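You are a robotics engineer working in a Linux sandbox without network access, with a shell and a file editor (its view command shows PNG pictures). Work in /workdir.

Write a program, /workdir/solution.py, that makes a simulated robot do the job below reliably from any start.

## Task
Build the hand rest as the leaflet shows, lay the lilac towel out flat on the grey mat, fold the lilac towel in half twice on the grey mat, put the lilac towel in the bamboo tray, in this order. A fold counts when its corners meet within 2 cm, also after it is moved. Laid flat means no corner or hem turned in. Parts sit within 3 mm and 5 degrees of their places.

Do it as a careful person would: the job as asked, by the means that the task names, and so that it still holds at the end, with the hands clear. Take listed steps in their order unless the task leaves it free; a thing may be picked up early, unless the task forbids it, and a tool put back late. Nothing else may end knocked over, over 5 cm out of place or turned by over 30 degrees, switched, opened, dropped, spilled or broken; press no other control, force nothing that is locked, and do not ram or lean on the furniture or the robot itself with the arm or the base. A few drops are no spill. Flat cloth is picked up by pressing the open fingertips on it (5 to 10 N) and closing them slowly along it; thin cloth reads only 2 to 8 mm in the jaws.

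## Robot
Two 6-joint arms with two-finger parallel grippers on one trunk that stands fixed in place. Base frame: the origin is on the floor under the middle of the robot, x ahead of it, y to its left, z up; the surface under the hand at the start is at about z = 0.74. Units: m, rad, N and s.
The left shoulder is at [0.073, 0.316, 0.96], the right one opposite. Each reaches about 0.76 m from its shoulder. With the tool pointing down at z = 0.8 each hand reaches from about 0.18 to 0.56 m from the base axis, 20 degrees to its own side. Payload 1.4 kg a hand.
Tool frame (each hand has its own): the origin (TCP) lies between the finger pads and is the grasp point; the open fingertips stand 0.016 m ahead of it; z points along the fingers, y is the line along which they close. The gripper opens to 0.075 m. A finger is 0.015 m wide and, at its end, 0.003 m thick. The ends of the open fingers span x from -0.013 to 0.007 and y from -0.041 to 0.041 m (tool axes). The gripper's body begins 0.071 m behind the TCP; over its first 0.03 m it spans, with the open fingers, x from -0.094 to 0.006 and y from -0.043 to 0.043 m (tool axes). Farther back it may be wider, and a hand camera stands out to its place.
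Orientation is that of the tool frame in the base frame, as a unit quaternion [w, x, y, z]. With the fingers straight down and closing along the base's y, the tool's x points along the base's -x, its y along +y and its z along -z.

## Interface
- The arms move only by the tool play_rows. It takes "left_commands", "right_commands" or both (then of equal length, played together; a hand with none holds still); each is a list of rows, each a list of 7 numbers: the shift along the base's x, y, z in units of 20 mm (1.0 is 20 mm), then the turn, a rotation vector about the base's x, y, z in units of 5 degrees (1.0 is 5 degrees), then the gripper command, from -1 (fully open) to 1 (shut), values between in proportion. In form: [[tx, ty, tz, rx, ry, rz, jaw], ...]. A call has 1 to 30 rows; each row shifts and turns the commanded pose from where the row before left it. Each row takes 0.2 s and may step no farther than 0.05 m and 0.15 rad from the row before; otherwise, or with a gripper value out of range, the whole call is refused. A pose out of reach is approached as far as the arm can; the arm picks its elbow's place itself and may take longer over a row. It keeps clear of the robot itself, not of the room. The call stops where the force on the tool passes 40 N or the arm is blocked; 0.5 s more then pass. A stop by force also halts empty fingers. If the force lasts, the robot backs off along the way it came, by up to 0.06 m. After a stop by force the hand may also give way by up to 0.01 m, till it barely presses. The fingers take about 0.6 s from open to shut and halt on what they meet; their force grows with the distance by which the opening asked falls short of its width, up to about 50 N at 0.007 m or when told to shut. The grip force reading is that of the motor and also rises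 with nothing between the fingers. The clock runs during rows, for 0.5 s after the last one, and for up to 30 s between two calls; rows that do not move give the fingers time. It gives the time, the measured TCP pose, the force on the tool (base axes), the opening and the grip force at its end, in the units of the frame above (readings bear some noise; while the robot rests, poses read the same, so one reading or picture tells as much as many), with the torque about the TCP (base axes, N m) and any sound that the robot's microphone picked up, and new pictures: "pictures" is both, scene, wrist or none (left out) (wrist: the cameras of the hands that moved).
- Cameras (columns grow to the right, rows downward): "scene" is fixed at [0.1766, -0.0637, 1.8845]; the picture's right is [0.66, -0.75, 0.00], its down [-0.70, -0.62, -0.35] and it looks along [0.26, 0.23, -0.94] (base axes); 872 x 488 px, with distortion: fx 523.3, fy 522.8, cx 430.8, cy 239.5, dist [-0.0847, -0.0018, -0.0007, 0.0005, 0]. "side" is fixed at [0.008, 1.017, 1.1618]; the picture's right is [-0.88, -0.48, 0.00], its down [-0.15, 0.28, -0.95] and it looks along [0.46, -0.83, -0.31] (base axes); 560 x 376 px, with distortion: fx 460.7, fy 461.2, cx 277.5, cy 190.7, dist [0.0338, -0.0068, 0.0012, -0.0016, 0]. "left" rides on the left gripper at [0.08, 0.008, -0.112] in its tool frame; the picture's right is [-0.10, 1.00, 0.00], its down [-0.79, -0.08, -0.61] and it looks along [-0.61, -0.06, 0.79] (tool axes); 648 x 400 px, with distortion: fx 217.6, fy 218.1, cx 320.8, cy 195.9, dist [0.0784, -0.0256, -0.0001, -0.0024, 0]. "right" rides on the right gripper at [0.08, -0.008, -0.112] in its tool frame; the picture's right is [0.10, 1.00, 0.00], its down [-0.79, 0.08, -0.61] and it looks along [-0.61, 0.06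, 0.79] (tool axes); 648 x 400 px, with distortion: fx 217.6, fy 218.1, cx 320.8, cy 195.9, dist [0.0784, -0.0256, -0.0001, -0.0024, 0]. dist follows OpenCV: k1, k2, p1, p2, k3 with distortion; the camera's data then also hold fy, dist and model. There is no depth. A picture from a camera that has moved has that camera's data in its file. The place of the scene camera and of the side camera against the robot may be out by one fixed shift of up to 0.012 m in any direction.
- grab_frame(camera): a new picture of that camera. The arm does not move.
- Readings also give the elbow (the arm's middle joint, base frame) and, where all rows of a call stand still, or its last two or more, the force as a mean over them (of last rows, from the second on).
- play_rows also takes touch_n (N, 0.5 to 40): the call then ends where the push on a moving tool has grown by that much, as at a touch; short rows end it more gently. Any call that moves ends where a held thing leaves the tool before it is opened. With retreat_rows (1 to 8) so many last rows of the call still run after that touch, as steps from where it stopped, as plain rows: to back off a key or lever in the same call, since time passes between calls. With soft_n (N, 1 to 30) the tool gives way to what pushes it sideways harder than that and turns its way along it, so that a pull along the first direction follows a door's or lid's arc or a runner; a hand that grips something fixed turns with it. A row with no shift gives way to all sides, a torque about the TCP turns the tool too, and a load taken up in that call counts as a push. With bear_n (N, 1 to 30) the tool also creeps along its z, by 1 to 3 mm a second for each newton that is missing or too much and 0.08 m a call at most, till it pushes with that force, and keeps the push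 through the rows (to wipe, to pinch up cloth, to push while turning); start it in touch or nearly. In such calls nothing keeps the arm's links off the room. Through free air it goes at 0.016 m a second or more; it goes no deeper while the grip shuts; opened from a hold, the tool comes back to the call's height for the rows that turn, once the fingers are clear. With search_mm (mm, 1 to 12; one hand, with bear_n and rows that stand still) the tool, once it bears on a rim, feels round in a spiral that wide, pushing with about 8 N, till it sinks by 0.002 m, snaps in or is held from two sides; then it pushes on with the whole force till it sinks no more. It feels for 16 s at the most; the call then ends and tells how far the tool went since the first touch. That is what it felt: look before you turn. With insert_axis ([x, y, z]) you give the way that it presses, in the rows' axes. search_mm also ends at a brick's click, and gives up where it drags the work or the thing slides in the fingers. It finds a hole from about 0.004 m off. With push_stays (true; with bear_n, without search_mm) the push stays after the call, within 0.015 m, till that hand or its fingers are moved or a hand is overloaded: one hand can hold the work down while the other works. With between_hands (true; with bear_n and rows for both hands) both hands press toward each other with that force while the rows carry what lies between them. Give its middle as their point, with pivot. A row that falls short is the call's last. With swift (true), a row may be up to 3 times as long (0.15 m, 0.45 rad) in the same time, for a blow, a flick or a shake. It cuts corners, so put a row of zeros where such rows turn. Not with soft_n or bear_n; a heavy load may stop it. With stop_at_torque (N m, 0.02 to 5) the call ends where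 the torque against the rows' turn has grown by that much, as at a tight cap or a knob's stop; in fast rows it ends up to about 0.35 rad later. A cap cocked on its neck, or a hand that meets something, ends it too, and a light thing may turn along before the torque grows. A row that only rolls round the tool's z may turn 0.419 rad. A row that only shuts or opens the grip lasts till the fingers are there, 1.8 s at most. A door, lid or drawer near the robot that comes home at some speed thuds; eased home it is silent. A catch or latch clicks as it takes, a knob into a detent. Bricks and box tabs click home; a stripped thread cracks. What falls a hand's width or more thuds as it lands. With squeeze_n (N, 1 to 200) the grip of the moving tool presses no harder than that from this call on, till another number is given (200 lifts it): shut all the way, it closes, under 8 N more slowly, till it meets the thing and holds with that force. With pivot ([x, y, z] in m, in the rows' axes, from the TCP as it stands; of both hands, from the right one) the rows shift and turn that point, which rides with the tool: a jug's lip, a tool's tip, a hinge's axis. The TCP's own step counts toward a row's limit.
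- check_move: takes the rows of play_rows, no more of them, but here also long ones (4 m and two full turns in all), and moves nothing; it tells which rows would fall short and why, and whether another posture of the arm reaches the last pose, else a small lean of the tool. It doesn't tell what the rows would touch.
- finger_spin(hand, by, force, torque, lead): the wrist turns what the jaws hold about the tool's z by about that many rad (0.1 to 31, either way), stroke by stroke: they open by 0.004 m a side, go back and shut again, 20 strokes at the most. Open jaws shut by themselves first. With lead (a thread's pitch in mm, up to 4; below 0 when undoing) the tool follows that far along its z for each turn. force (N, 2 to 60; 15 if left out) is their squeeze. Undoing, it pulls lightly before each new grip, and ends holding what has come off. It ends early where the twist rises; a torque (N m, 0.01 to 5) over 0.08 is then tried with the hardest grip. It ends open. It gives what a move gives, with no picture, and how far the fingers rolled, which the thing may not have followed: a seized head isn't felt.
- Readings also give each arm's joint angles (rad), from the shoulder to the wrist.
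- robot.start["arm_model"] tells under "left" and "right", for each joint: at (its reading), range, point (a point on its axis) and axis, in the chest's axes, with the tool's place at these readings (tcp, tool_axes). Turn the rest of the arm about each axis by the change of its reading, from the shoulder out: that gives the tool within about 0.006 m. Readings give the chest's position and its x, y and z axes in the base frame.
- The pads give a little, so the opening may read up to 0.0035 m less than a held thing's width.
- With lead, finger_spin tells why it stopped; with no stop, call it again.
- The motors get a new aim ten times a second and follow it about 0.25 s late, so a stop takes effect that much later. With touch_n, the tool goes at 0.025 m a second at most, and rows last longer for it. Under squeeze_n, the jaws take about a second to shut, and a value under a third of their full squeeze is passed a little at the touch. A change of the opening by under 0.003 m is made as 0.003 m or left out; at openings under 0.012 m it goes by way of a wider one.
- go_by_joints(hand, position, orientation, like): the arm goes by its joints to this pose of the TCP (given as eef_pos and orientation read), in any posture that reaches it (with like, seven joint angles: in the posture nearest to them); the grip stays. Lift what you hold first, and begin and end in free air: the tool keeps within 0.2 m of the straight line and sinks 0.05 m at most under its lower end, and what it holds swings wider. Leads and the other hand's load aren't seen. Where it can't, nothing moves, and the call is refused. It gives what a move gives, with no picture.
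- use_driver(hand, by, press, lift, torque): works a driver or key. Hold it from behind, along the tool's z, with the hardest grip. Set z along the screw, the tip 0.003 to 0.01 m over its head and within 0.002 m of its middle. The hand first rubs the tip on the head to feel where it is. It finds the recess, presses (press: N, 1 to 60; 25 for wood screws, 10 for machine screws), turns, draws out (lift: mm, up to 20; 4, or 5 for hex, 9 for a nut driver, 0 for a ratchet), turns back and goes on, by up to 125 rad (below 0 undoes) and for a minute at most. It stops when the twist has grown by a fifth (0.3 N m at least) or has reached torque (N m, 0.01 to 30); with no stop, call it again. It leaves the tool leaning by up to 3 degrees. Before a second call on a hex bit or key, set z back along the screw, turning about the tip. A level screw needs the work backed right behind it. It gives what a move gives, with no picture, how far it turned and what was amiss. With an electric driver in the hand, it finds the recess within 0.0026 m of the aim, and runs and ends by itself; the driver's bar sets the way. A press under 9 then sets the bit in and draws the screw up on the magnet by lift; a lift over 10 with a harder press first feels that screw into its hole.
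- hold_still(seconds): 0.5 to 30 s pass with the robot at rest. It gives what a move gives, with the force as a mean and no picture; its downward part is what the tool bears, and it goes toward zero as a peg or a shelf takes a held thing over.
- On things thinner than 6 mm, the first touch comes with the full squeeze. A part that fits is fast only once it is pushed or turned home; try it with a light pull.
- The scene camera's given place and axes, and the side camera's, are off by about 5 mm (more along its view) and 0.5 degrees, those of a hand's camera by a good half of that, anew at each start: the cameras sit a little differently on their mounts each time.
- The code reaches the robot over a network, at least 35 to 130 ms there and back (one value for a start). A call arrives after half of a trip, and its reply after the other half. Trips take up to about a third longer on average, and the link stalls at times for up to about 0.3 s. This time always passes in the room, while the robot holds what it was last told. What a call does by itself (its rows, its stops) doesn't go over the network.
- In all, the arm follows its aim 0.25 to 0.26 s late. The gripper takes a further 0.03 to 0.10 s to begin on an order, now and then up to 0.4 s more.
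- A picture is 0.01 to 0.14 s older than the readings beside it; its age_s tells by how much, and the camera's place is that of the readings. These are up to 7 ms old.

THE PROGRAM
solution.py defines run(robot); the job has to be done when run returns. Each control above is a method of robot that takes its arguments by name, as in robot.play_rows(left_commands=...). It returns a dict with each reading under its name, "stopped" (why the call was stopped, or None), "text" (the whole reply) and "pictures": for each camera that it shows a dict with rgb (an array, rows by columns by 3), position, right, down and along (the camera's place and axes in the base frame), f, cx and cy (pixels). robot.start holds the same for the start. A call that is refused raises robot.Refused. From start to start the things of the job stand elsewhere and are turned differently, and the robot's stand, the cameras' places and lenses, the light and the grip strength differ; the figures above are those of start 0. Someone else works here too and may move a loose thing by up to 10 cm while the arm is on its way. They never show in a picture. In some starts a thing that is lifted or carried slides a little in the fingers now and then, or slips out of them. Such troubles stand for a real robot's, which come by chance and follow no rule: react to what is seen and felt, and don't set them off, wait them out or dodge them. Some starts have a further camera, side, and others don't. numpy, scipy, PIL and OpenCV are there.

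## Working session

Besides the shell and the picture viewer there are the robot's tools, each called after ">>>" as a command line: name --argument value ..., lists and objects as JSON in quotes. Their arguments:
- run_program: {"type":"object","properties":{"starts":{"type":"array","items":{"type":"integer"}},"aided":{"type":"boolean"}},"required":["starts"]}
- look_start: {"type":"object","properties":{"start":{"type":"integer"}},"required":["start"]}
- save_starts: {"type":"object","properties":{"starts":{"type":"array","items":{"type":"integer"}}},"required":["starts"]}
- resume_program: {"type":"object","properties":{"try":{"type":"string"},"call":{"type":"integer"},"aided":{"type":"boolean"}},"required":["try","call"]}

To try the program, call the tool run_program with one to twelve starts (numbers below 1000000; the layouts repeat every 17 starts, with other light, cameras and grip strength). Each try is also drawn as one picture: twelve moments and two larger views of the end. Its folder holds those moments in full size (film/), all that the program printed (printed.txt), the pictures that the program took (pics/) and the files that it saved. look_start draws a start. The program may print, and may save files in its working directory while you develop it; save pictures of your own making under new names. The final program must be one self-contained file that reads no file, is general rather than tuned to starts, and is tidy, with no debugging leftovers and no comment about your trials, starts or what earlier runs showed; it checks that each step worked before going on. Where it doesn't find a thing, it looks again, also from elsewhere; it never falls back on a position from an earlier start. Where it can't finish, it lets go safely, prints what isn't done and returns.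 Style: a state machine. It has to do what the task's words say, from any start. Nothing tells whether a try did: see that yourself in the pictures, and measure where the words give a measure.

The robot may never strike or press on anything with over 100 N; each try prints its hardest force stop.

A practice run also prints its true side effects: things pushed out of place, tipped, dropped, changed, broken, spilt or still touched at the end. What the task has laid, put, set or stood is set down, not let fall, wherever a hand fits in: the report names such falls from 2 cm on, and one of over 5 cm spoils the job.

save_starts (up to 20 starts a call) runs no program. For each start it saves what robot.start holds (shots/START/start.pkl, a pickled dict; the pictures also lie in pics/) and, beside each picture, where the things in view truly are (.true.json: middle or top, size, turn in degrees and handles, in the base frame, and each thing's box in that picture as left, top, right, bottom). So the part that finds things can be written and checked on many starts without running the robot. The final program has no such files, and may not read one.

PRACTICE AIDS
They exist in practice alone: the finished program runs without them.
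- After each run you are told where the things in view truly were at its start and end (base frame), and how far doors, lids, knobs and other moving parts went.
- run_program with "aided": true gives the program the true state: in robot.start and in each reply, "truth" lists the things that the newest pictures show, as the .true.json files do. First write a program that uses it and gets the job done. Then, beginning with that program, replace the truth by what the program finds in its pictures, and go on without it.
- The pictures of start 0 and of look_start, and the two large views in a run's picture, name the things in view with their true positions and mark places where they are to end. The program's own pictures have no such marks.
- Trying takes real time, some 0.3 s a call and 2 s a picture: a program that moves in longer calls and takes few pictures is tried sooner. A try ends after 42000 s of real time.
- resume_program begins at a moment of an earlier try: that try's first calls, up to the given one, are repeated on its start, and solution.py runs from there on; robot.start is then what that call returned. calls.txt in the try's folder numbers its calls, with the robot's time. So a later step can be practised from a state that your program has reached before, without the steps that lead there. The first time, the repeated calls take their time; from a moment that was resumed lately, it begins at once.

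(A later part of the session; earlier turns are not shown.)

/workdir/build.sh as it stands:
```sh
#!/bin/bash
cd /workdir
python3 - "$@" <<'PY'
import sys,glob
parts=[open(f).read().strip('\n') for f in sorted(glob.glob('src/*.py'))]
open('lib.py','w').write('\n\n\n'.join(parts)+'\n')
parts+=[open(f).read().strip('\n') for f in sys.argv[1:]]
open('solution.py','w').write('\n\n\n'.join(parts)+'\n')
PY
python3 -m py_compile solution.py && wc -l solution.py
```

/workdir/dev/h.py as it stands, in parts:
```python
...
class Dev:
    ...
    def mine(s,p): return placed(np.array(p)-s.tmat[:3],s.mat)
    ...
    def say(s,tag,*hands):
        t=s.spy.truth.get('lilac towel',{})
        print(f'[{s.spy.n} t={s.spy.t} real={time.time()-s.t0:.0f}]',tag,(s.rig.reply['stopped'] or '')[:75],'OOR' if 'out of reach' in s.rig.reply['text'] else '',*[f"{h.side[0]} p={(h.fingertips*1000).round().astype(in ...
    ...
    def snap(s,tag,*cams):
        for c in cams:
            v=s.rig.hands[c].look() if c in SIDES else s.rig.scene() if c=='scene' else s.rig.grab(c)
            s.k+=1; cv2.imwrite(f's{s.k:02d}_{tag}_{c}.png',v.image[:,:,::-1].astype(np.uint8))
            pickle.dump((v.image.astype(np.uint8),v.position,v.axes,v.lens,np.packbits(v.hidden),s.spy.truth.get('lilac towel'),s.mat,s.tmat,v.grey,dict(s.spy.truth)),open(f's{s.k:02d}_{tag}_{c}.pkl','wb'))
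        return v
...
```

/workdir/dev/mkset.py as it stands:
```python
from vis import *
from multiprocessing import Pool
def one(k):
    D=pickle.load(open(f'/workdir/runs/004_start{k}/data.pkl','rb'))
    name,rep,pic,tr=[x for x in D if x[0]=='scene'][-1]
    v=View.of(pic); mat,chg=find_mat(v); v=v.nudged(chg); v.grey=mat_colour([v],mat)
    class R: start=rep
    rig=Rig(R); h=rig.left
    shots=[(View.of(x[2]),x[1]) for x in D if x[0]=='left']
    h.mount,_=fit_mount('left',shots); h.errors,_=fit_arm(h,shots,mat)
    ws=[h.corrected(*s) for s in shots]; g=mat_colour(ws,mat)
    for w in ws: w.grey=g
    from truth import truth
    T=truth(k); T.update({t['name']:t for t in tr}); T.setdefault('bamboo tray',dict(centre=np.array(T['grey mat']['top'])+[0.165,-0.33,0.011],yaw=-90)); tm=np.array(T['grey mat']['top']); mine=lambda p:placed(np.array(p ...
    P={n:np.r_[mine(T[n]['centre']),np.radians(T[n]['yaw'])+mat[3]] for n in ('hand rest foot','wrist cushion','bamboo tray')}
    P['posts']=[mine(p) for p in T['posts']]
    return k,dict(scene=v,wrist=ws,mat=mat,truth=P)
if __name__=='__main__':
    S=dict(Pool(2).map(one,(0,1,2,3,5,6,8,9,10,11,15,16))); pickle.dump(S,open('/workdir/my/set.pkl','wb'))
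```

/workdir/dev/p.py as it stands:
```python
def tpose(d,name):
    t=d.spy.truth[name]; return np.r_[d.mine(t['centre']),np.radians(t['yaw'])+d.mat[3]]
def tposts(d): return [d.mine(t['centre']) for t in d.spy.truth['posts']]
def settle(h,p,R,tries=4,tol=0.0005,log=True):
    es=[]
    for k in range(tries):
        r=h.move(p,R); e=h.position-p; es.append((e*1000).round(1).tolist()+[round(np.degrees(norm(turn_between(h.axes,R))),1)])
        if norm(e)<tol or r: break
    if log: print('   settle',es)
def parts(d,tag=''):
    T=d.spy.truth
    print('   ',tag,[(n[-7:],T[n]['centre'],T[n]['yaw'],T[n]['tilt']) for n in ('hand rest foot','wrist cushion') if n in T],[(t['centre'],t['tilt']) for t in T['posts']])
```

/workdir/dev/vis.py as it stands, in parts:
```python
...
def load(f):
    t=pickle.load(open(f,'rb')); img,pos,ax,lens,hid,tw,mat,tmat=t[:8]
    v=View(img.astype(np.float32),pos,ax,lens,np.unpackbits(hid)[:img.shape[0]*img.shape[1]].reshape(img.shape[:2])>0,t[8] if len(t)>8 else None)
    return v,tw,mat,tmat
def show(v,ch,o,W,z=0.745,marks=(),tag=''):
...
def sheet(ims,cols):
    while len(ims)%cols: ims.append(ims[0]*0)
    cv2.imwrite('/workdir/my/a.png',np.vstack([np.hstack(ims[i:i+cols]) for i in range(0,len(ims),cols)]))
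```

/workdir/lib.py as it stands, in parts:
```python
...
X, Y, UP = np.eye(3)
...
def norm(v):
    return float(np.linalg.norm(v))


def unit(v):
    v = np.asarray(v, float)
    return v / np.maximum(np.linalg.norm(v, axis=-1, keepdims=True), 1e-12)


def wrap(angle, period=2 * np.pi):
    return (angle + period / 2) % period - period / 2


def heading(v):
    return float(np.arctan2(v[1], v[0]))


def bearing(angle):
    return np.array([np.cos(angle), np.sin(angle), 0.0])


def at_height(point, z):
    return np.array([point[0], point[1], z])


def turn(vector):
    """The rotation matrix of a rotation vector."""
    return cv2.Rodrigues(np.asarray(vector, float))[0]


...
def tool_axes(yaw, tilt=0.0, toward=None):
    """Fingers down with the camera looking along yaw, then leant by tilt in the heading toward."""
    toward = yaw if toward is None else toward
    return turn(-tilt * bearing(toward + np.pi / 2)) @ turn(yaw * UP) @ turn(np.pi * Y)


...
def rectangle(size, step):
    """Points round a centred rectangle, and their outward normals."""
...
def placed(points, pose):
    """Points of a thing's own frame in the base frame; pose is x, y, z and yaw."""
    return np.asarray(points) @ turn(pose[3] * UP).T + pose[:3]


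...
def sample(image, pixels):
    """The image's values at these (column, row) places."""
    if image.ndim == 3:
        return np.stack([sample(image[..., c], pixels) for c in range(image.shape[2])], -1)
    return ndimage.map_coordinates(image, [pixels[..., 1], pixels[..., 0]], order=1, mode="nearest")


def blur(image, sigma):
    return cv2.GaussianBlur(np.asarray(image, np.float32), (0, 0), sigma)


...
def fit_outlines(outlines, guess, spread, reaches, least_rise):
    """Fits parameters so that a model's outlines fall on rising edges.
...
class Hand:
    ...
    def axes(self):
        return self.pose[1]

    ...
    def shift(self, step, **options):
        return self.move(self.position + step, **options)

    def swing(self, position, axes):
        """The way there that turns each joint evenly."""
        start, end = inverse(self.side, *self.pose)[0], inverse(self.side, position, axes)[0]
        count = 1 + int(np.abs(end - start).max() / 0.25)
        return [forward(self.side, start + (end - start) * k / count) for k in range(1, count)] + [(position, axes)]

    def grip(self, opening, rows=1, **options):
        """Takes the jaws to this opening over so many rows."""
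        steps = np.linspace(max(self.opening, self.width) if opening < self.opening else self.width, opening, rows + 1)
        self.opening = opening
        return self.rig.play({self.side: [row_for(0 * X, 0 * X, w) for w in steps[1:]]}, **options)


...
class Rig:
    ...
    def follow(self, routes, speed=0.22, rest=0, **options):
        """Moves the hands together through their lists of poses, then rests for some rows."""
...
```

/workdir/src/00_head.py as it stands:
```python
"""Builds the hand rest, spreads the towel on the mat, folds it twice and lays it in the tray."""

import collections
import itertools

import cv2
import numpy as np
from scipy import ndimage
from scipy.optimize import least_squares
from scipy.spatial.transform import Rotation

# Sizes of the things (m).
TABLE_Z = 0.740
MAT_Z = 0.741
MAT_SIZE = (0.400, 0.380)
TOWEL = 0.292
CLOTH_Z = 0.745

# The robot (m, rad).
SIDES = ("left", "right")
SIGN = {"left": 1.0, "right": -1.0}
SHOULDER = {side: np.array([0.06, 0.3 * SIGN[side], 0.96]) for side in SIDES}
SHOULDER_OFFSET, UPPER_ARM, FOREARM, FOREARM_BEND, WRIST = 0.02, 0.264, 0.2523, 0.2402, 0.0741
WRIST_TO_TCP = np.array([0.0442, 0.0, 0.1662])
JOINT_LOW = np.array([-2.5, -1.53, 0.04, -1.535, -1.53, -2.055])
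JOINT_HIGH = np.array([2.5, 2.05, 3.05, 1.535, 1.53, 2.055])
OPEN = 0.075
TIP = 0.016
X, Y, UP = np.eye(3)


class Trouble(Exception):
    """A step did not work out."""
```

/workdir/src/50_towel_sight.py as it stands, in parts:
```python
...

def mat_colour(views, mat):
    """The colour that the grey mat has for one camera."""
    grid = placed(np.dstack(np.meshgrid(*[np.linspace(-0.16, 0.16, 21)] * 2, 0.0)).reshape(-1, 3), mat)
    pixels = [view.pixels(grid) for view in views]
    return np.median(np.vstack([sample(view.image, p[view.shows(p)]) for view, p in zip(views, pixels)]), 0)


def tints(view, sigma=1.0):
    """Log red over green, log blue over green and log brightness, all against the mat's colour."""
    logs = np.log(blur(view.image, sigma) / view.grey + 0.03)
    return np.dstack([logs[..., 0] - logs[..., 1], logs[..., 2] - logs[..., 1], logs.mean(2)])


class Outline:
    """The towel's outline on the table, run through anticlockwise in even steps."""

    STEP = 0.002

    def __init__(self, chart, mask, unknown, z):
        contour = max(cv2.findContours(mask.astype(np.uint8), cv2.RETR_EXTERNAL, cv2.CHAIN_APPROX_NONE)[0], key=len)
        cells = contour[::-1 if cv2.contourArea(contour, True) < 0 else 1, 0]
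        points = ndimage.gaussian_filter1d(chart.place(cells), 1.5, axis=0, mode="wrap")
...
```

View /workdir/my/a.png

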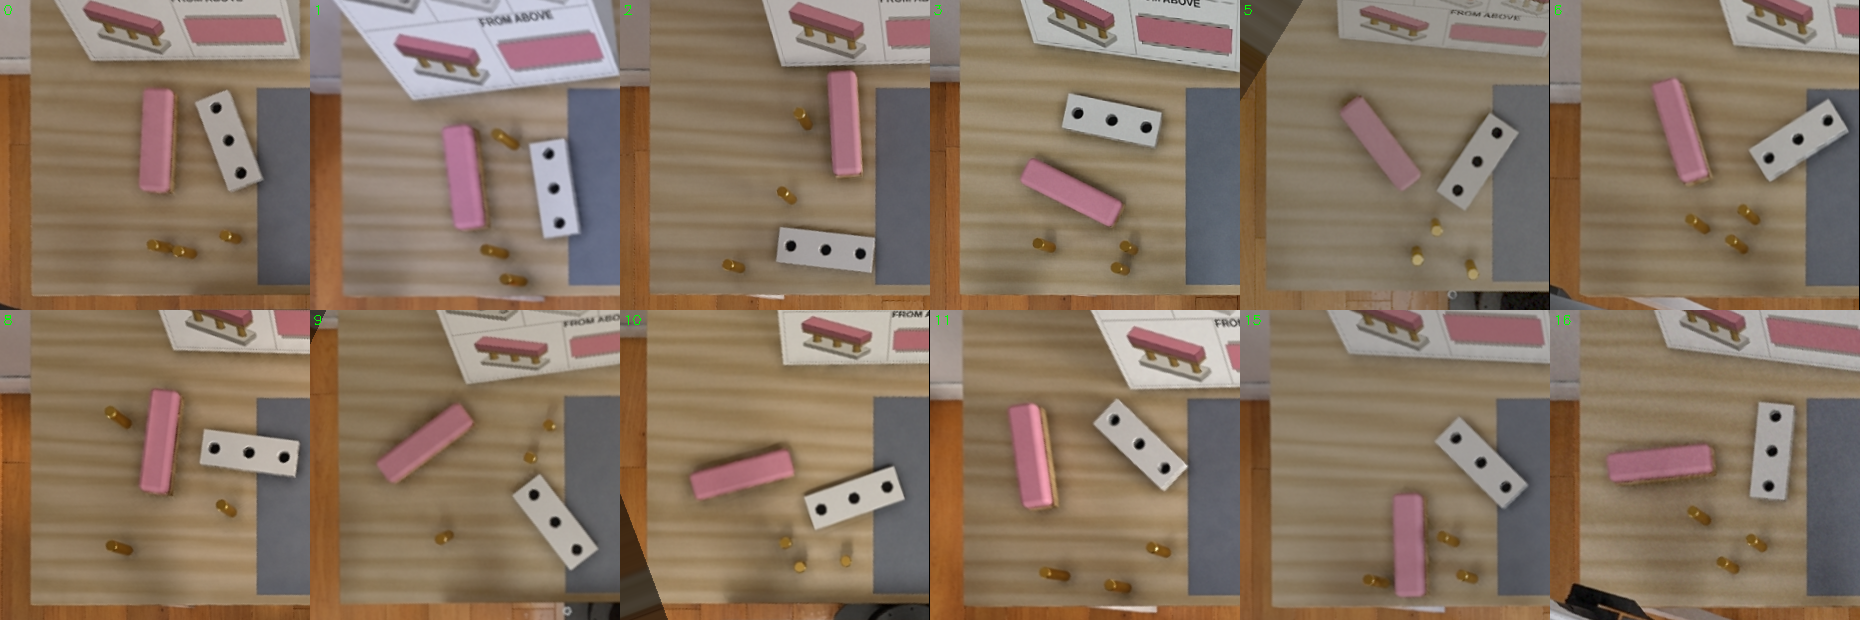

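```bash
cd /workdir
cat > dev/a2.py <<'E'
def run(robot):
    d=Dev(robot); rig=d.rig; h=rig.left; cu=tpose(d,'wrist cushion'); cu[3]=wrap(cu[3],np.pi)
    R=tool_axes(cu[3],0.1); rig.follow({'left':h.swing(at_height(cu,0.84),R)}); d.snap('cush','left')
    settle(h,at_height(cu,0.81),R); settle(h,at_height(cu,0.764),R); d.snap('at','left')
    h.grip(0.0,squeeze_n=20); d.say('gripped',h); h.shift(0.05*UP); d.snap('held','left'); d.say('held',h); parts(d)
    rig.follow({'left':h.swing(np.array([0.42,0.17,0.98]),tool_axes(-0.0,0.9,-1.4))}); d.say('show',h); parts(d)
    r=rig.right
    rig.follow({'right':r.swing(np.array([0.45,-0.03,0.90]),tool_axes(1.0,1.05))}); d.snap('under','right'); d.say('r',r)
    rig.follow({'right':r.swing(np.array([0.45,-0.02,0.86]),tool_axes(1.0,1.15))}); d.snap('under','right'); d.say('r',r)
    try: d.snap('under','side')
    except Exception as e: print(e)
E
./build.sh dev/h.py dev/p.py dev/a2.py
```

```text
1033 solution.py
```

>>> run_program --starts '[7]' --aided true

```text
start 7: the program ran to its end; ended at 27 s after 21 calls; force stops 0; side effects: hr cushion is still touched; picture: runs/022_start7/film.png
truly, at the start (base frame, m): hand rest foot middle [0.443, 0.247, 0.749], turned -165.0 degrees; wrist cushion middle [0.509, 0.427, 0.76], turned 13.0 degrees; gold post middle [0.282, 0.334, 0.772], turned 173.0 degrees; gold post middle [0.312, 0.422, 0.772], turned 31.0 degrees; gold post middle [0.301, 0.253, 0.772], turned -93.0 degrees; lilac towel middle [0.416, -0.357, 0.761], its own corners [[0.507, -0.294, 0.743], [0.453, -0.402, 0.743], [0.451, -0.466, 0.748], [0.314, -0.263, 0.75]], 32% lying open; grey mat top [0.462, 0.0, 0.741], turned -90.0 degrees; tray top [0.627, -0.33, 0.745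], turned -90.0 degrees
truly, at the end (base frame, m): hand rest foot middle [0.443, 0.247, 0.749], turned -165.0 degrees; wrist cushion middle [0.412, 0.173, 0.98], turned -1.0 degrees; gold post middle [0.282, 0.334, 0.772], turned 173.0 degrees; gold post middle [0.312, 0.422, 0.772], turned 31.0 degrees; gold post middle [0.301, 0.253, 0.772], turned -93.0 degrees; lilac towel middle [0.416, -0.357, 0.761], its own corners [[0.507, -0.294, 0.743], [0.453, -0.402, 0.743], [0.451, -0.466, 0.748], [0.314, -0.263, 0.75]], 32% lying open; grey mat top [0.462, 0.0, 0.741], turned -90.0 degrees; tray top [0.627, -0.33, 0.745], turned -90.0 degrees; bamboo tray middle [0.627, -0.33, 0.752], turned -90.0 degrees; leaflet middle [0.82, 0.201, 0.873], turned -86.0 degrees
   settle [[0.1, 0.2, 1.4, np.float64(0.3)], [0.1, -0.5, -0.3, np.float64(0.2)], [-0.1, -0.0, -0.5, np.float64(0.2)], [-1.9, -0.5, -3.5, np.float64(0.2)]]
   settle [[2.1, 0.6, 5.2, np.float64(0.5)], [-0.2, 0.5, -1.1, np.float64(0.1)], [-0.4, -0.5, -1.0, np.float64(0.2)], [0.9, 0.1, -0.2, np.float64(0.2)]]
[13 t=16.9 real=16] gripped   l p=[521 426 746] w=52.3 f=[0 0 0]
[15 t=17.9 real=19] held   l p=[521 425 792] w=52.3 f=[-1  0 -3]
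     [('st foot', [0.443, 0.247, 0.749], -165.0, 0), ('cushion', [0.51, 0.425, 0.805], 13.0, 0)] [([0.282, 0.334, 0.772], 0), ([0.312, 0.422, 0.772], 0), ([0.301, 0.253, 0.772], 0)]
[16 t=20.3 real=22] show   l p=[423 162 970] w=52.3 f=[ 2  0 -1]
     [('st foot', [0.443, 0.247, 0.749], -165.0, 0), ('cushion', [0.413, 0.173, 0.98], -1.0, 49)] [([0.282, 0.334, 0.772], 0), ([0.312, 0.422, 0.772], 0), ([0.301, 0.253, 0.772], 0)]
[18 t=25.7 real=30] r   r p=[457 -18 893] w=75.0 f=[-1  1 -1]
[20 t=26.8 real=33] r   r p=[459  -8 853] w=75.0 f=[0 0 1]
```

```bash
cd /workdir && python3 dev/crop.py 3 600 runs/022_start7/s0[1-6]*.png
```

```text
(no output)
```

View /workdir/my/a.png

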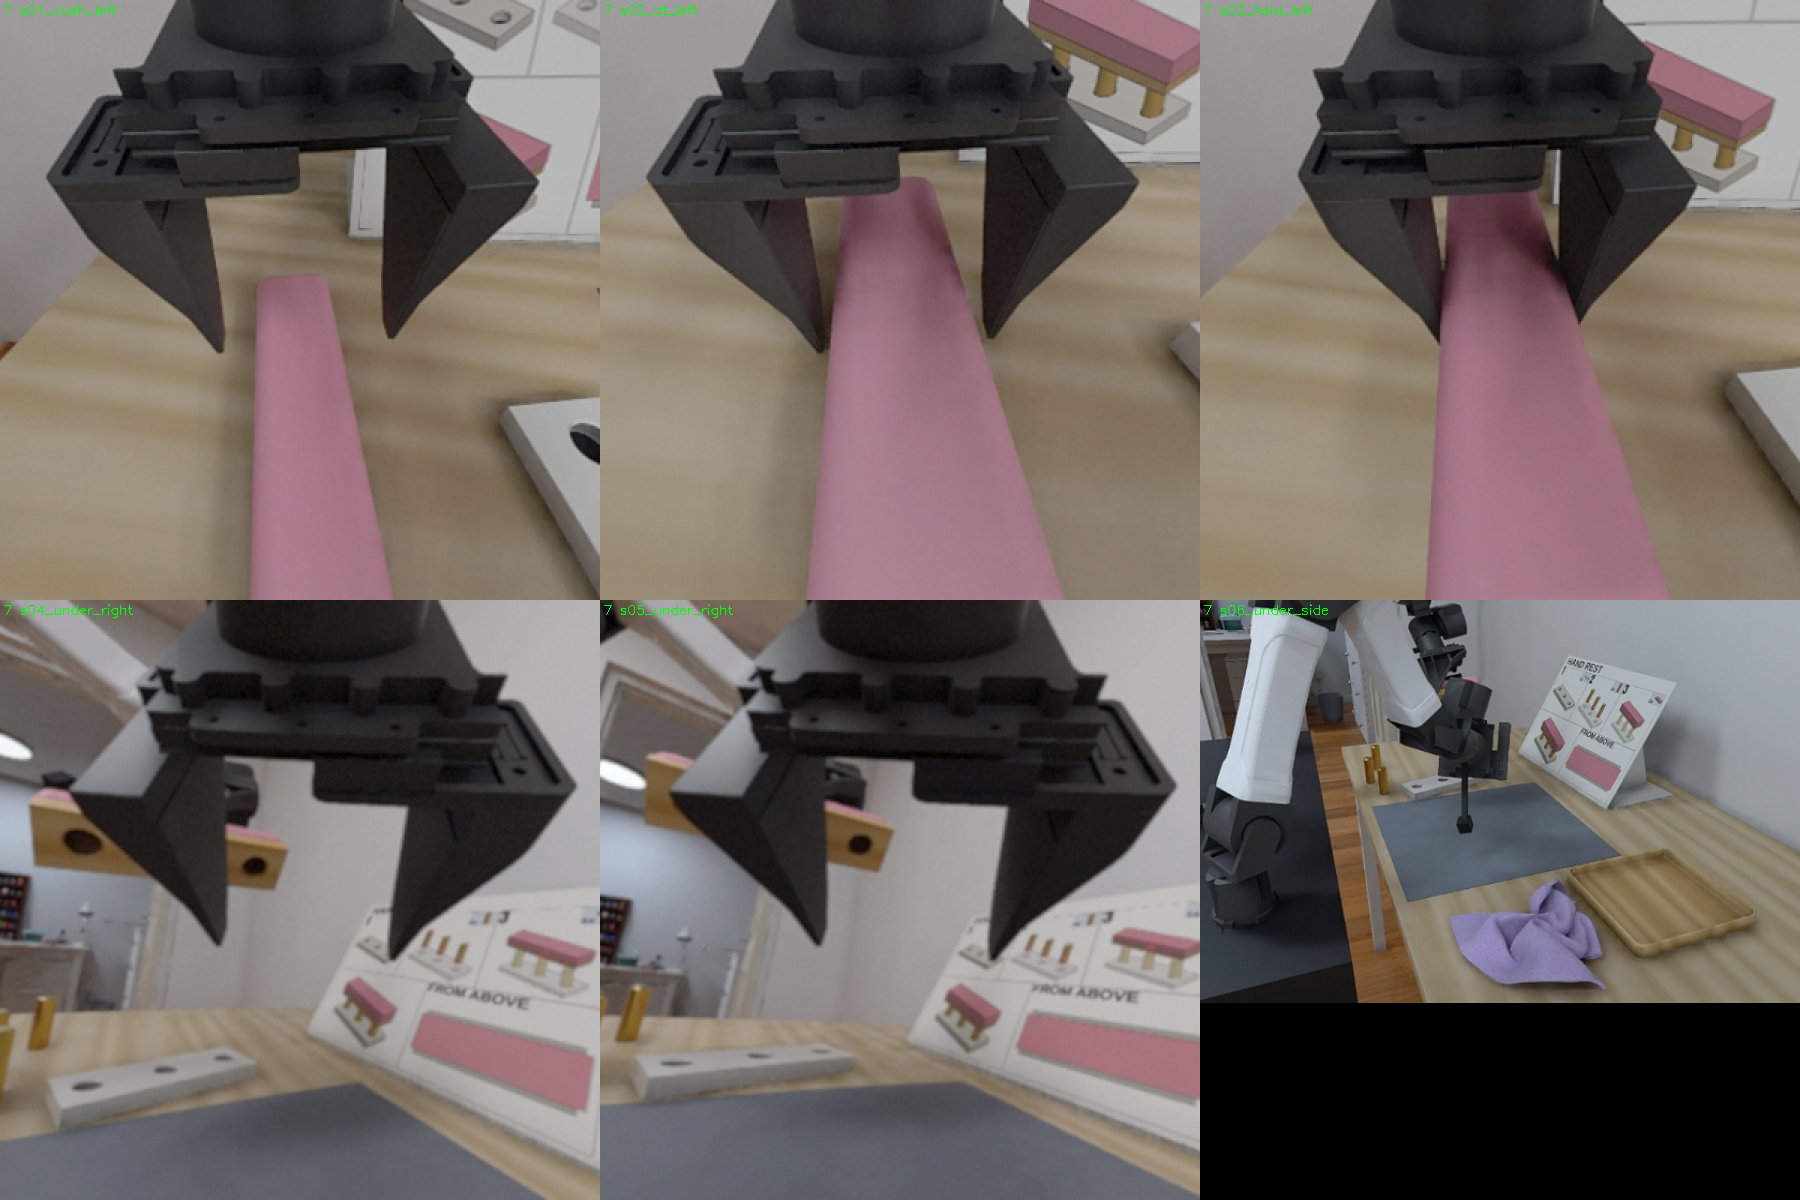

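```bash
cd /workdir
python3 - <<'E'
import re
p='/workdir/src/00_head.py'; s=open(p).read()
s=s.replace("CLOTH_Z = 0.745\n","""CLOTH_Z = 0.745
FOOT = np.array([0.190, 0.070, 0.018])
HOLES = np.array([[-0.065, 0.0, 0.009], [0.0, 0.0, 0.009], [0.065, 0.0, 0.009]])
HOLE_RADIUS, HOLE_DEPTH = 0.0122, 0.0105
POST_RADIUS, POST_LENGTH = 0.011, 0.065
CUSHION = np.array([0.204, 0.056, 0.040])
PAD, PAD_ROUNDING = np.array([0.200, 0.053, 0.028]), 0.008
TRAY = np.array([0.210, 0.210, 0.024])
""")
open(p,'w').write(s)
E
cat > src/45_parts_sight.py <<'E'
# ---------------------------------------------------------------------------------------------
# Seeing the parts of the hand rest
# ---------------------------------------------------------------------------------------------

class Solid(collections.namedtuple("Solid", "middle axes")):
    """Where a rigid thing is: its middle, and its own axes as columns."""

    @classmethod
    def level(cls, middle, yaw=0.0):
        return cls(np.asarray(middle, float), turn(yaw * UP))

    @property
    def yaw(self):
        return heading(self.axes[:, 0])

    def points(self, own):
        return self.middle + np.asarray(own) @ self.axes.T

    def own(self, points):
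        return (np.asarray(points) - self.middle) @ self.axes

    def nudged(self, change):
        return Solid(self.middle + change[:3], turn(change[3:6]) @ self.axes)

    def facing(self, yaw):
        """The same place of a thing with two like ends, its length pointing the nearer way to yaw."""
        return self if self.axes[:, 0] @ bearing(yaw) > 0 else Solid(self.middle, self.axes * [-1, -1, 1])


def mat_colour(views, mat):
    """The colour that the grey mat has for one camera."""
    grid = placed(np.dstack(np.meshgrid(*[np.linspace(-0.16, 0.16, 21)] * 2, 0.0)).reshape(-1, 3), mat)
    pixels = [view.pixels(grid) for view in views]
    return np.median(np.vstack([sample(view.image, p[view.shows(p)]) for view, p in zip(views, pixels)]), 0)


def tints(view, sigma=1.0):
    """Log red over green, log blue over green and log brightness, all against the mat's colour."""
    logs = np.log(blur(view.image, sigma) / view.grey + 0.03)
    return np.dstack([logs[..., 0] - logs[..., 1], logs[..., 2] - logs[..., 1], logs.mean(2)])


def ramp(values, low, high):
    return np.clip((values - low) / (high - low), 0.0, 1.0).astype(np.float32)


def colours(view):
    """How white, black, gold, pink and wooden each pixel is, from 0 to 1."""
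    red, blue, bright = np.moveaxis(tints(view, 0.8), 2, 0)
    return {"white": ramp(blue - red, -0.42, -0.25) * ramp(bright, 0.1, 0.35) * ramp(red, 0.25, 0.15),
            "black": ramp(bright, -0.2, -1.0),
            "gold": ramp(-blue - red, 0.27, 0.45) * ramp(-blue, 0.5, 0.7),
            "pink": ramp(red + blue, 0.05, 0.35) * ramp(red - blue, 0.15, 0.3),
            "wood": ramp(np.abs(red - 0.19), 0.14, 0.09) * ramp(np.abs(blue + 0.37), 0.21, 0.15)}


def box_outline(view, solid, size, rounding):
    """The outline of a box seen from above: upper edges, but lower ones under the sides that show."""
    points, outward = rectangle(size[:2] - 3 * rounding * np.ones(2), 0.004)
    camera, along = solid.own(view.position), np.cross(UP, outward)
    points = points + 0.5 * rounding * outward
    shows = ((camera - points) * outward).sum(1) > rounding
    points[:, 2] = np.where(shows, -size[2] / 2, size[2] / 2 - rounding)
    across = unit(np.cross(along, camera - points))
    points += rounding * np.where(shows[:, None], outward, across)
    return solid.points(points), across @ solid.axes.T, along @ solid.axes.T


def arc(angles):
    return np.stack([np.cos(angles), np.sin(angles), 0 * angles], -1)


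def rim_outline(view, foot, hole):
    """The side of a hole's rim that is toward the camera."""
    outward = arc(heading(foot.own(view.position) - hole) + np.linspace(-1.2, 1.2, 16))
    return foot.points(hole + HOLE_RADIUS * outward), outward @ foot.axes.T, np.cross(UP, outward) @ foot.axes.T


def post_outline(view, post):
    """The outline of a post, which is long along its own z: two sides and two round ends."""
    camera = post.own(view.position)
    toward, side = heading(camera), np.arccos(min(1.0, POST_RADIUS / norm(camera[:2])))
    outward = arc(np.repeat([toward - side, toward + side], 14))
    points = [POST_RADIUS * outward + np.tile(np.linspace(-0.45, 0.45, 14), 2)[:, None] * POST_LENGTH * UP]
    parts = [(outward, np.tile(UP, (28, 1)))]
    for end in (-1, 1):
        cap_shows = end * camera[2] > POST_LENGTH / 2
        outward = arc(toward + np.pi * cap_shows + np.linspace(-1.2, 1.2, 14))
        points.append((POST_RADIUS - 0.0004) * outward + end * (POST_LENGTH / 2 - 0.0004) * UP)
        parts.append((outward + end * UP, np.cross(UP, outward)))
    return (post.points(np.vstack(points)), *(np.vstack(part) @ post.axes.T for part in zip(*parts)))


ON_TABLE = np.array([0.006, 0.006, 0.0007, 0.003, 0.003, 0.05])
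IN_HAND = np.array([0.005, 0.005, 0.004, 0.04, 0.04, 0.04])


def fit_solid(outlines, guess, spread, reaches, least_rise):
    change, share = fit_outlines(lambda x: outlines(guess.nudged(x)), np.zeros(6), spread, reaches, least_rise)
    return guess.nudged(change), share


def fit_foot(view, guess, spread=ON_TABLE, reaches=(9, 4, 2)):
    blue = blur(view.image[..., 2], 0.8) / view.grey[2]
    return fit_solid(lambda foot: [(view, -blue, *box_outline(view, foot, FOOT, 0.0006))]
                     + [(view, blue, *rim_outline(view, foot, hole)) for hole in HOLES], guess, spread, reaches, 0.04)


def fit_post(view, guess, spread=ON_TABLE, reaches=(9, 4, 2)):
    tint = tints(view, 0.8)
    return fit_solid(lambda post: [(view, tint[..., 1], *post_outline(view, post))], guess, spread, reaches, 0.04)


def fit_cushion(view, guess, spread=ON_TABLE, reaches=(9, 4, 2)):
    tint = tints(view, 0.9)
    signal = -tint[..., 0] - tint[..., 1]

    def outlines(cushion):
        pad = Solid(cushion.points((CUSHION[2] - PAD[2]) / 2 * UP), cushion.axes)
        return [(view, signal, *box_outline(view, pad, PAD, PAD_ROUNDING))]

    return fit_solid(outlines, guess, spread, reaches, 0.03)
E
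python3 - <<'E'
p='/workdir/src/50_towel_sight.py'; s=open(p).read()
a=s.index('def mat_colour'); b=s.index('class Outline')
open(p,'w').write(s[:a]+s[b:])
E
./build.sh && cd dev && cat >> vis.py <<'E'
def loadT(f):
    v,tw,mat,tmat=load(f); T=pickle.load(open(f,'rb'))[9]; mine=lambda p:placed(np.array(p)-tmat[:3],mat)
    P={n:Solid.level(mine(T[n]['centre']),np.radians(T[n]['yaw'])+mat[3]) for n in ('hand rest foot','wrist cushion') if n in T}
    P['posts']=[Solid.level(mine(t['centre'])) for t in T['posts'] if t['tilt']<20]; P['lying']=[mine(t['centre']) for t in T['posts'] if t['tilt']>=20]
    return v,P,mat
def overlay(v,pts,centre,half,W,tag=''):
    k=W/(2*half); c=np.array(centre).round(); M=np.array([[k,0,-k*(c[0]-half)],[0,k,-k*(c[1]-half)]])
    im=cv2.warpAffine(v.image[:,:,::-1],M,(W,W),flags=cv2.INTER_CUBIC).clip(0,255); g=np.log(0.45)/np.log(max(im.mean(),20)/255); im=(255*(im/255)**min(g,1)).astype(np.uint8)
    for p in pts:
        px=v.pixels(p)
        for q in px[v.shows(px)]: cv2.circle(im,tuple((M@np.r_[q,1]*16).round().astype(int).tolist()),14,(255,0,0),-1,cv2.LINE_AA,4)
    im=np.ascontiguousarray(im[::-1,::-1]); cv2.putText(im,tag,(3,14),0,0.45,(0,255,0),1); return im
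E
cat > t_p1.py <<'E'
from vis import *
ims=[]
for f in sorted(glob.glob('/workdir/runs/021_start7/s*left.pkl')+glob.glob('/workdir/runs/022_start7/s*left.pkl')):
    v,P,mat=loadT(f); nm=os.path.basename(f)[:-9]; pts=[]; out=''
    if any(w in nm for w in ('foot','over','in','done')):
        g=P['hand rest foot']; s,sh=fit_foot(v,g); out+=f' foot {(s.middle-g.middle)*1000} {np.degrees(s.yaw-g.yaw):.1f} {sh:.2f}'
        pts+=[box_outline(v,s,FOOT,0.0006)[0]]+[rim_outline(v,s,h)[0] for h in HOLES]
    if 'cush' in nm or '022' in f:
        g=P['wrist cushion']; s,sh=fit_cushion(v,g); out+=f' cush {(s.middle-g.middle)*1000} {np.degrees(s.yaw-g.yaw):.1f} {sh:.2f}'
        pts+=[box_outline(v,Solid(s.points((CUSHION[2]-PAD[2])/2*UP),s.axes),PAD,PAD_ROUNDING)[0]]
    elif P['posts']:
        g=min(P['posts'],key=lambda p:norm(v.pixels(p.middle)-[324,170]))
        if norm(v.pixels(g.middle)-[324,170])<70:
            s,sh=fit_post(v,g,IN_HAND if any(w in nm for w in('held','over','_in')) else ON_TABLE); out+=f' post {(s.middle-g.middle)*1000} {np.degrees(s.axes[:2,2])} {sh:.2f}'; pts+=[post_outline(v,s)[0]]
    print(nm,out)
    if nm[:3] in ('s02','s09','s10','s11','s12','s13','s17','s18') and '021' in f: ims.append(overlay(v,pts,[324,160],60,450,nm))
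    if '022' in f or 'cush' in nm: ims.append(overlay(v,pts,[324,170],170,450,nm))
sheet(ims,4)
E
python3 t_p1.py
```

```text
1057 solution.py
s02_foot  foot [ 2.43   1.879 -1.373] -0.1 0.82
s03_post  post [ 3.208 -0.192 -0.213] [-0.044 -0.006] 0.46
s04_atpost  post [ 5.04   2.589 -0.503] [-0.03  -0.015] 0.48
s05_held 
s06_over  foot [ 2.773  1.073 -0.331] -0.3 0.82
s07_in  foot [ 4.219  3.555 -2.055] -0.3 0.84
s08_done  foot [ 2.602  3.528 -0.064] 0.1 0.78
s09_post  post [ 4.947  3.788 -0.22 ] [-0.037  0.008] 0.50
s10_atpost  post [ 4.819  4.24  -0.401] [-0.04  0.  ] 0.48
s11_held  post [ 4.834  3.462 -2.935] [-0.826 -1.454] 0.88
s12_over  foot [-0.868  1.594 -1.062] 0.1 0.67 post [ 1.152  2.61  -1.29 ] [-0.113 -0.785] 0.68
s13_in  foot [ 2.497  0.695 -1.901] -0.3 0.75 post [ 4.089 -0.293 -3.429] [-2.954  0.367] 0.77
s14_done  foot [1.223 0.565 0.06 ] -0.2 0.79 post [ 4.756 -1.232 -0.11 ] [-0.001 -0.042] 0.46
s15_post  post [ 4.533  1.977 -0.159] [-0.007  0.059] 0.46
s16_atpost  post [ 4.601 -0.427 -0.148] [-0.001 -0.009] 0.45
s17_held  post [ 4.69   0.273 -6.065] [-2.677  0.081] 0.86
s18_over  foot [-2.294 -0.64  -0.596] 0.0 0.57 post [ 2.003  1.297 -2.273] [-0.405 -0.072] 0.65
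s19_in  foot [-1.129 -1.099 -1.24 ] -0.6 0.52 post [ 0.826 -0.196  1.215] [1.423 0.045] 0.65
s20_done  foot [ 1.592  0.712 -0.243] -0.1 0.70 post [ 0.316 -0.643 -0.194] [-0.007  0.002] 0.39
s21_cush  cush [0.761 0.583 0.948] 0.4 0.43
s01_cush  cush [-0.346  2.08   1.279] 0.4 0.46
s02_at  cush [0.748 1.824 2.218] -0.5 0.89
s03_held  cush [ 0.025  0.225 -2.209] -0.6 0.85
```

View /workdir/my/a.png

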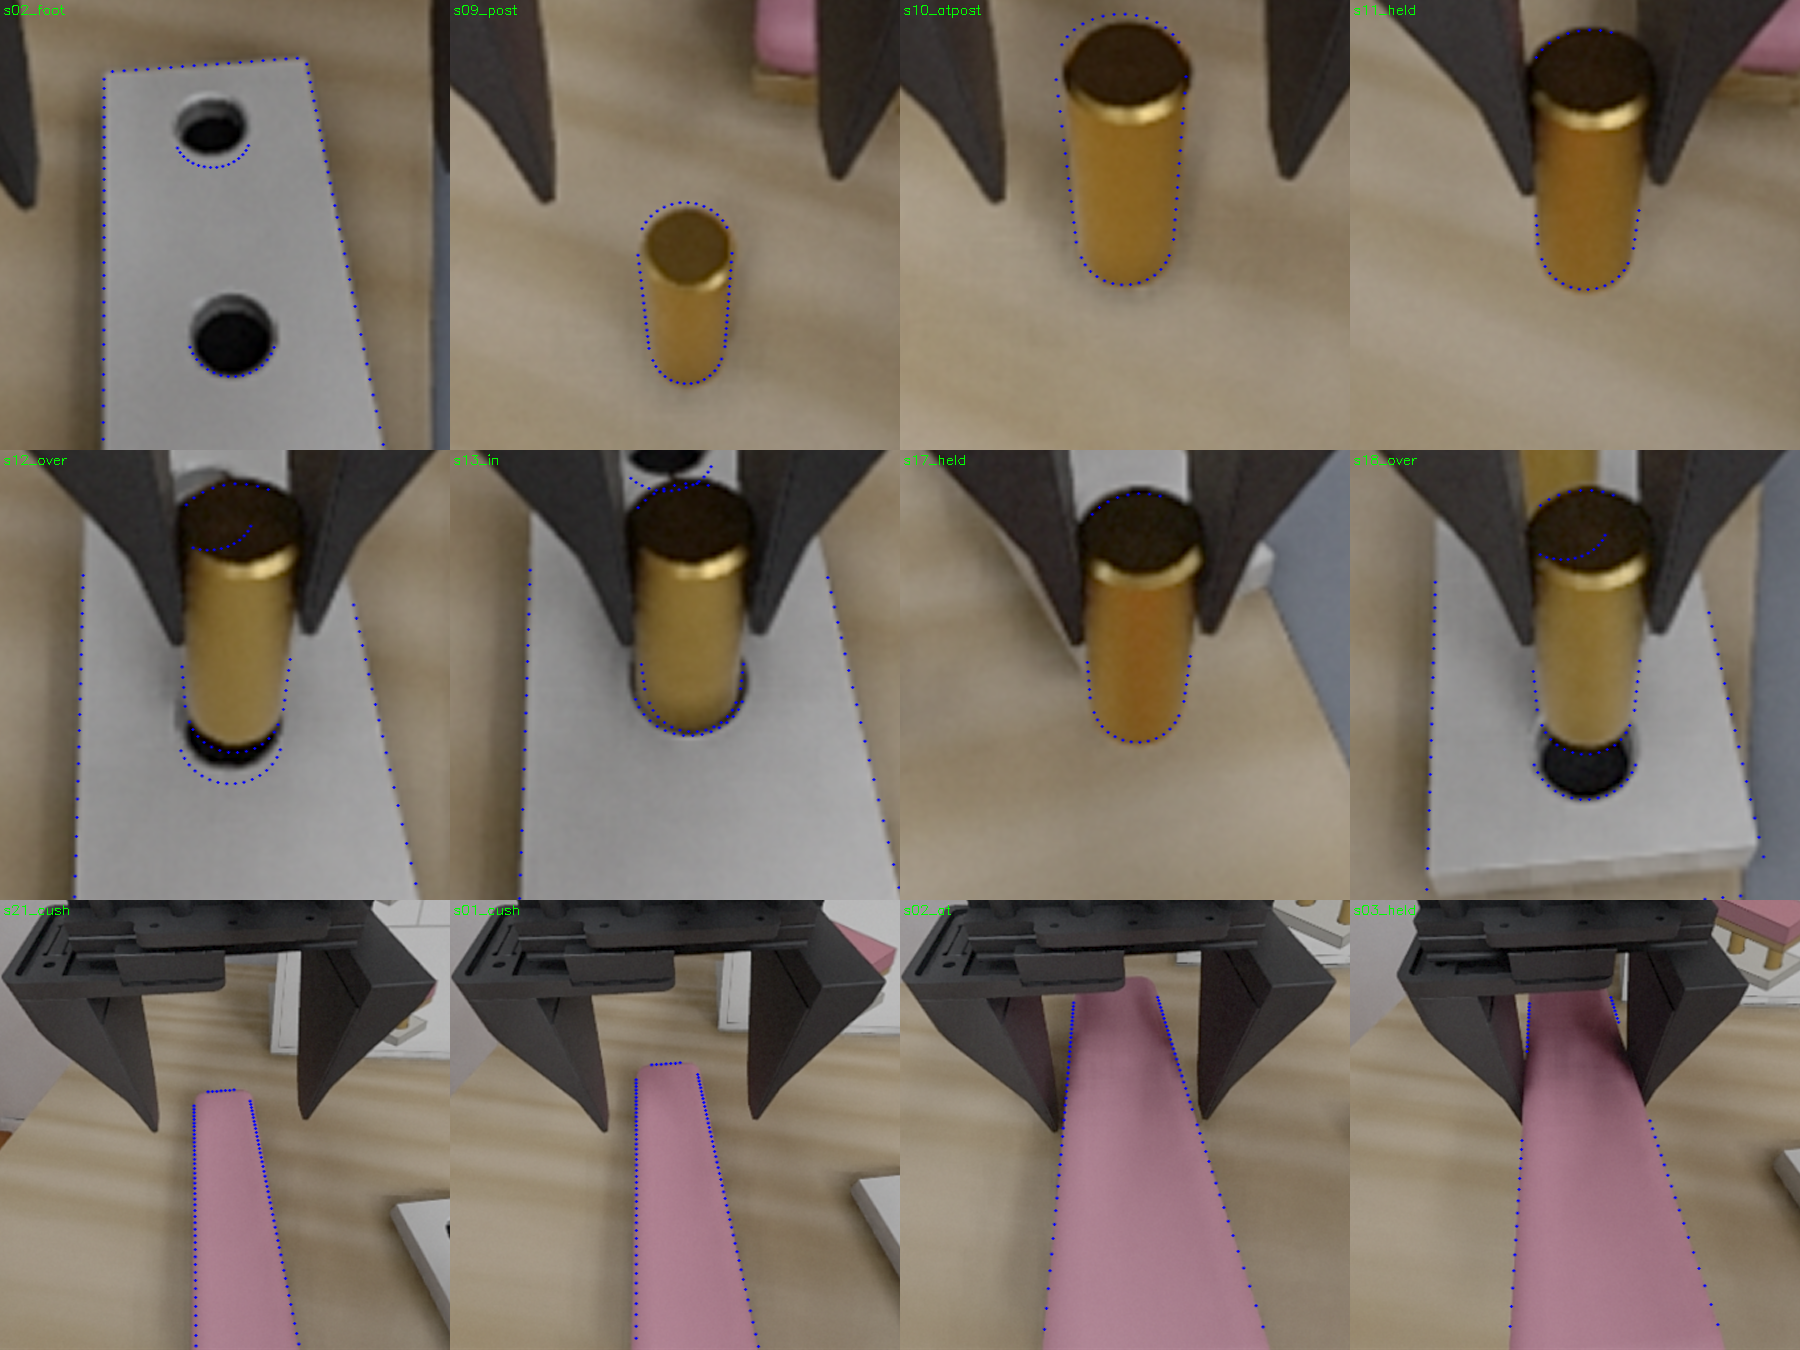

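```bash
cd /workdir/dev && cat > t_dim.py <<'E'
from vis import *
import lib
S=pickle.load(open('/workdir/my/set.pkl','rb'))
V=[]
for f in sorted(glob.glob('/workdir/runs/021_start7/s*left.pkl')):
    if any(w in f for w in ('s02_foot','s08_done','s06_over')): v,P,mat=loadT(f); V.append((v,P['hand rest foot']))
for k,s in S.items():
    t=s['truth']['hand rest foot']; g=Solid.level(t[:3],t[3])
    for v in s['wrist']:
        px=v.pixels(g.points(HOLES))
        if v.shows(px,25).all() and norm(v.position-g.middle)<0.33: V.append((v,g))
out=[]
for v,g in V:
    blue=blur(v.image[...,2],0.8)/v.grey[2]
    def o(x):
        f=g.nudged(x[:6]); lib.HOLE_RADIUS=x[7]
        return [(v,-blue,*box_outline(v,f,FOOT+[x[8],0,0],0.0006))]+[(v,blue,*rim_outline(v,f,h)) for h in HOLES*[x[6]/0.065,1,1]]
    x,sh=fit_outlines(o,[0]*6+[0.07,0.0122,0],[.006,.006,.004,.02,.02,.05,.003,.001,0.001],(9,4,2,2),0.04)
    print((x[[0,1,2,6,7,8]]*1000).round(1),round(sh,2),round(norm(v.position-g.middle),2)); out.append(x)
print(np.median(out,0)*1000)
E
python3 t_dim.py | tail -25
```

```text
[ 2.2  1.9 -1.6 69.5 11.8 -0.4] 1.0 0.24
[ 1.9  0.8 -0.3 69.1 11.2  0.1] 1.0 0.19
[ 1.8  3.4  0.3 69.1 11.2  0. ] 1.0 0.19
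[ 0.8 -0.3 -0.6 69.5 12.4 -1.3] 0.99 0.28Traceback (most recent call last):
  File "/workdir/dev/t_dim.py", line 18, in <module>
    x,sh=fit_outlines(o,[0]*6+[0.07,0.0122,0],[.006,.006,.004,.02,.02,.05,.003,.001,0.001],(9,4,2,2),0.04)
         ~~~~~~~~~~~~^^^^^^^^^^^^^^^^^^^^^^^^^^^^^^^^^^^^^^^^^^^^^^^^^^^^^^^^^^^^^^^^^^^^^^^^^^^^^^^^^^^^^
  File "/workdir/lib.py", line 284, in fit_outlines
    change = least_squares(lambda x: np.r_[softened(misses(x), scale), 0.7 * x], change, max_nfev=12).x
             ~~~~~~~~~~~~~^^^^^^^^^^^^^^^^^^^^^^^^^^^^^^^^^^^^^^^^^^^^^^^^^^^^^^^^^^^^^^^^^^^^^^^^^^^
    return func(*args, **kwargs)
    result = trf(vector_fun.fun, vector_fun.jac, x0, f0, J0, lb, ub, ftol, xtol,
                 gtol, max_nfev, x_scale, loss_function, tr_solver,
                 tr_options.copy(), verbose, callback=callback_wrapped)
    return trf_no_bounds(
        fun, jac, x0, f0, J0, ftol, xtol, gtol, max_nfev, x_scale,
        loss_function, tr_solver, tr_options, verbose, callback=callback)
    f_new = fun(x_new)
    self._update_fun()
    ~~~~~~~~~~~~~~~~^^
    self.f = self.fun_wrapped(xp_copy(self.x))
             ~~~~~~~~~~~~~~~~^^^^^^^^^^^^^^^^^
    return np.atleast_1d(self.fun(x))
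                         ~~~~~~~~^^^
    return self.f(x, *self.args, **self.kwargs)
           ~~~~~~^^^^^^^^^^^^^^^^^^^^^^^^^^^^^^
  File "/workdir/lib.py", line 284, in <lambda>
    change = least_squares(lambda x: np.r_[softened(misses(x), scale), 0.7 * x], change, max_nfev=12).x
                                                    ~~~~~~^^^
  File "/workdir/lib.py", line 280, in misses
    return np.concatenate([((part[0].pixels(part[2][keep]) - edges) * normals).sum(1)
                                            ~~~~~~~^^^^^^
IndexError: boolean index did not match indexed array along axis 0; size of axis is 130 but size of corresponding boolean axis is 128
```

```bash
cd /workdir/dev && sed -i 's/FOOT+\[x\[8\],0,0\]/FOOT/' t_dim.py && python3 t_dim.py | tail -32
```

```text
[ 2.4  1.9 -1.7 69.6 11.8  0. ] 1.0 0.24
[ 1.9  0.8 -0.3 69.1 11.2  0. ] 1.0 0.19
[ 1.8  3.4  0.4 69.  11.2  0. ] 1.0 0.19
[ 1.1 -0.2 -0.5 70.  12.7  0. ] 0.97 0.28
[ 1.8 -0.  -3.7 69.9 11.9  0. ] 0.99 0.33
[ 0.2 -0.3 -2.8 69.6 11.8  0. ] 1.0 0.25
[-0.  -0.8 -3.3 70.1 11.7  0. ] 0.99 0.25
[ 1.9  0.9 -2.  70.5 12.9  0. ] 0.97 0.25
[ 2.3 -0.6 -1.6 70.4 13.   0. ] 0.96 0.24
[  6.1  11.3 -13.9  72.5  14.7   0. ] 0.94 0.28
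[ 0.9  0.5 -1.8 70.1 11.8  0. ] 0.74 0.32
[-0.6 -1.  -2.3 69.5 11.3  0. ] 1.0 0.22
[ 0.8  0.2  0.3 69.9 12.6  0. ] 0.97 0.27
[ 1.7  0.7 -1.1 70.  12.4  0. ] 0.98 0.25
[ 16.5  15.  -24.   74.4  13.6   0. ] 0.64 0.28
[ 1.792  0.49  -1.799 -4.66   0.36  -7.131 69.956 11.878  0.   ]
```

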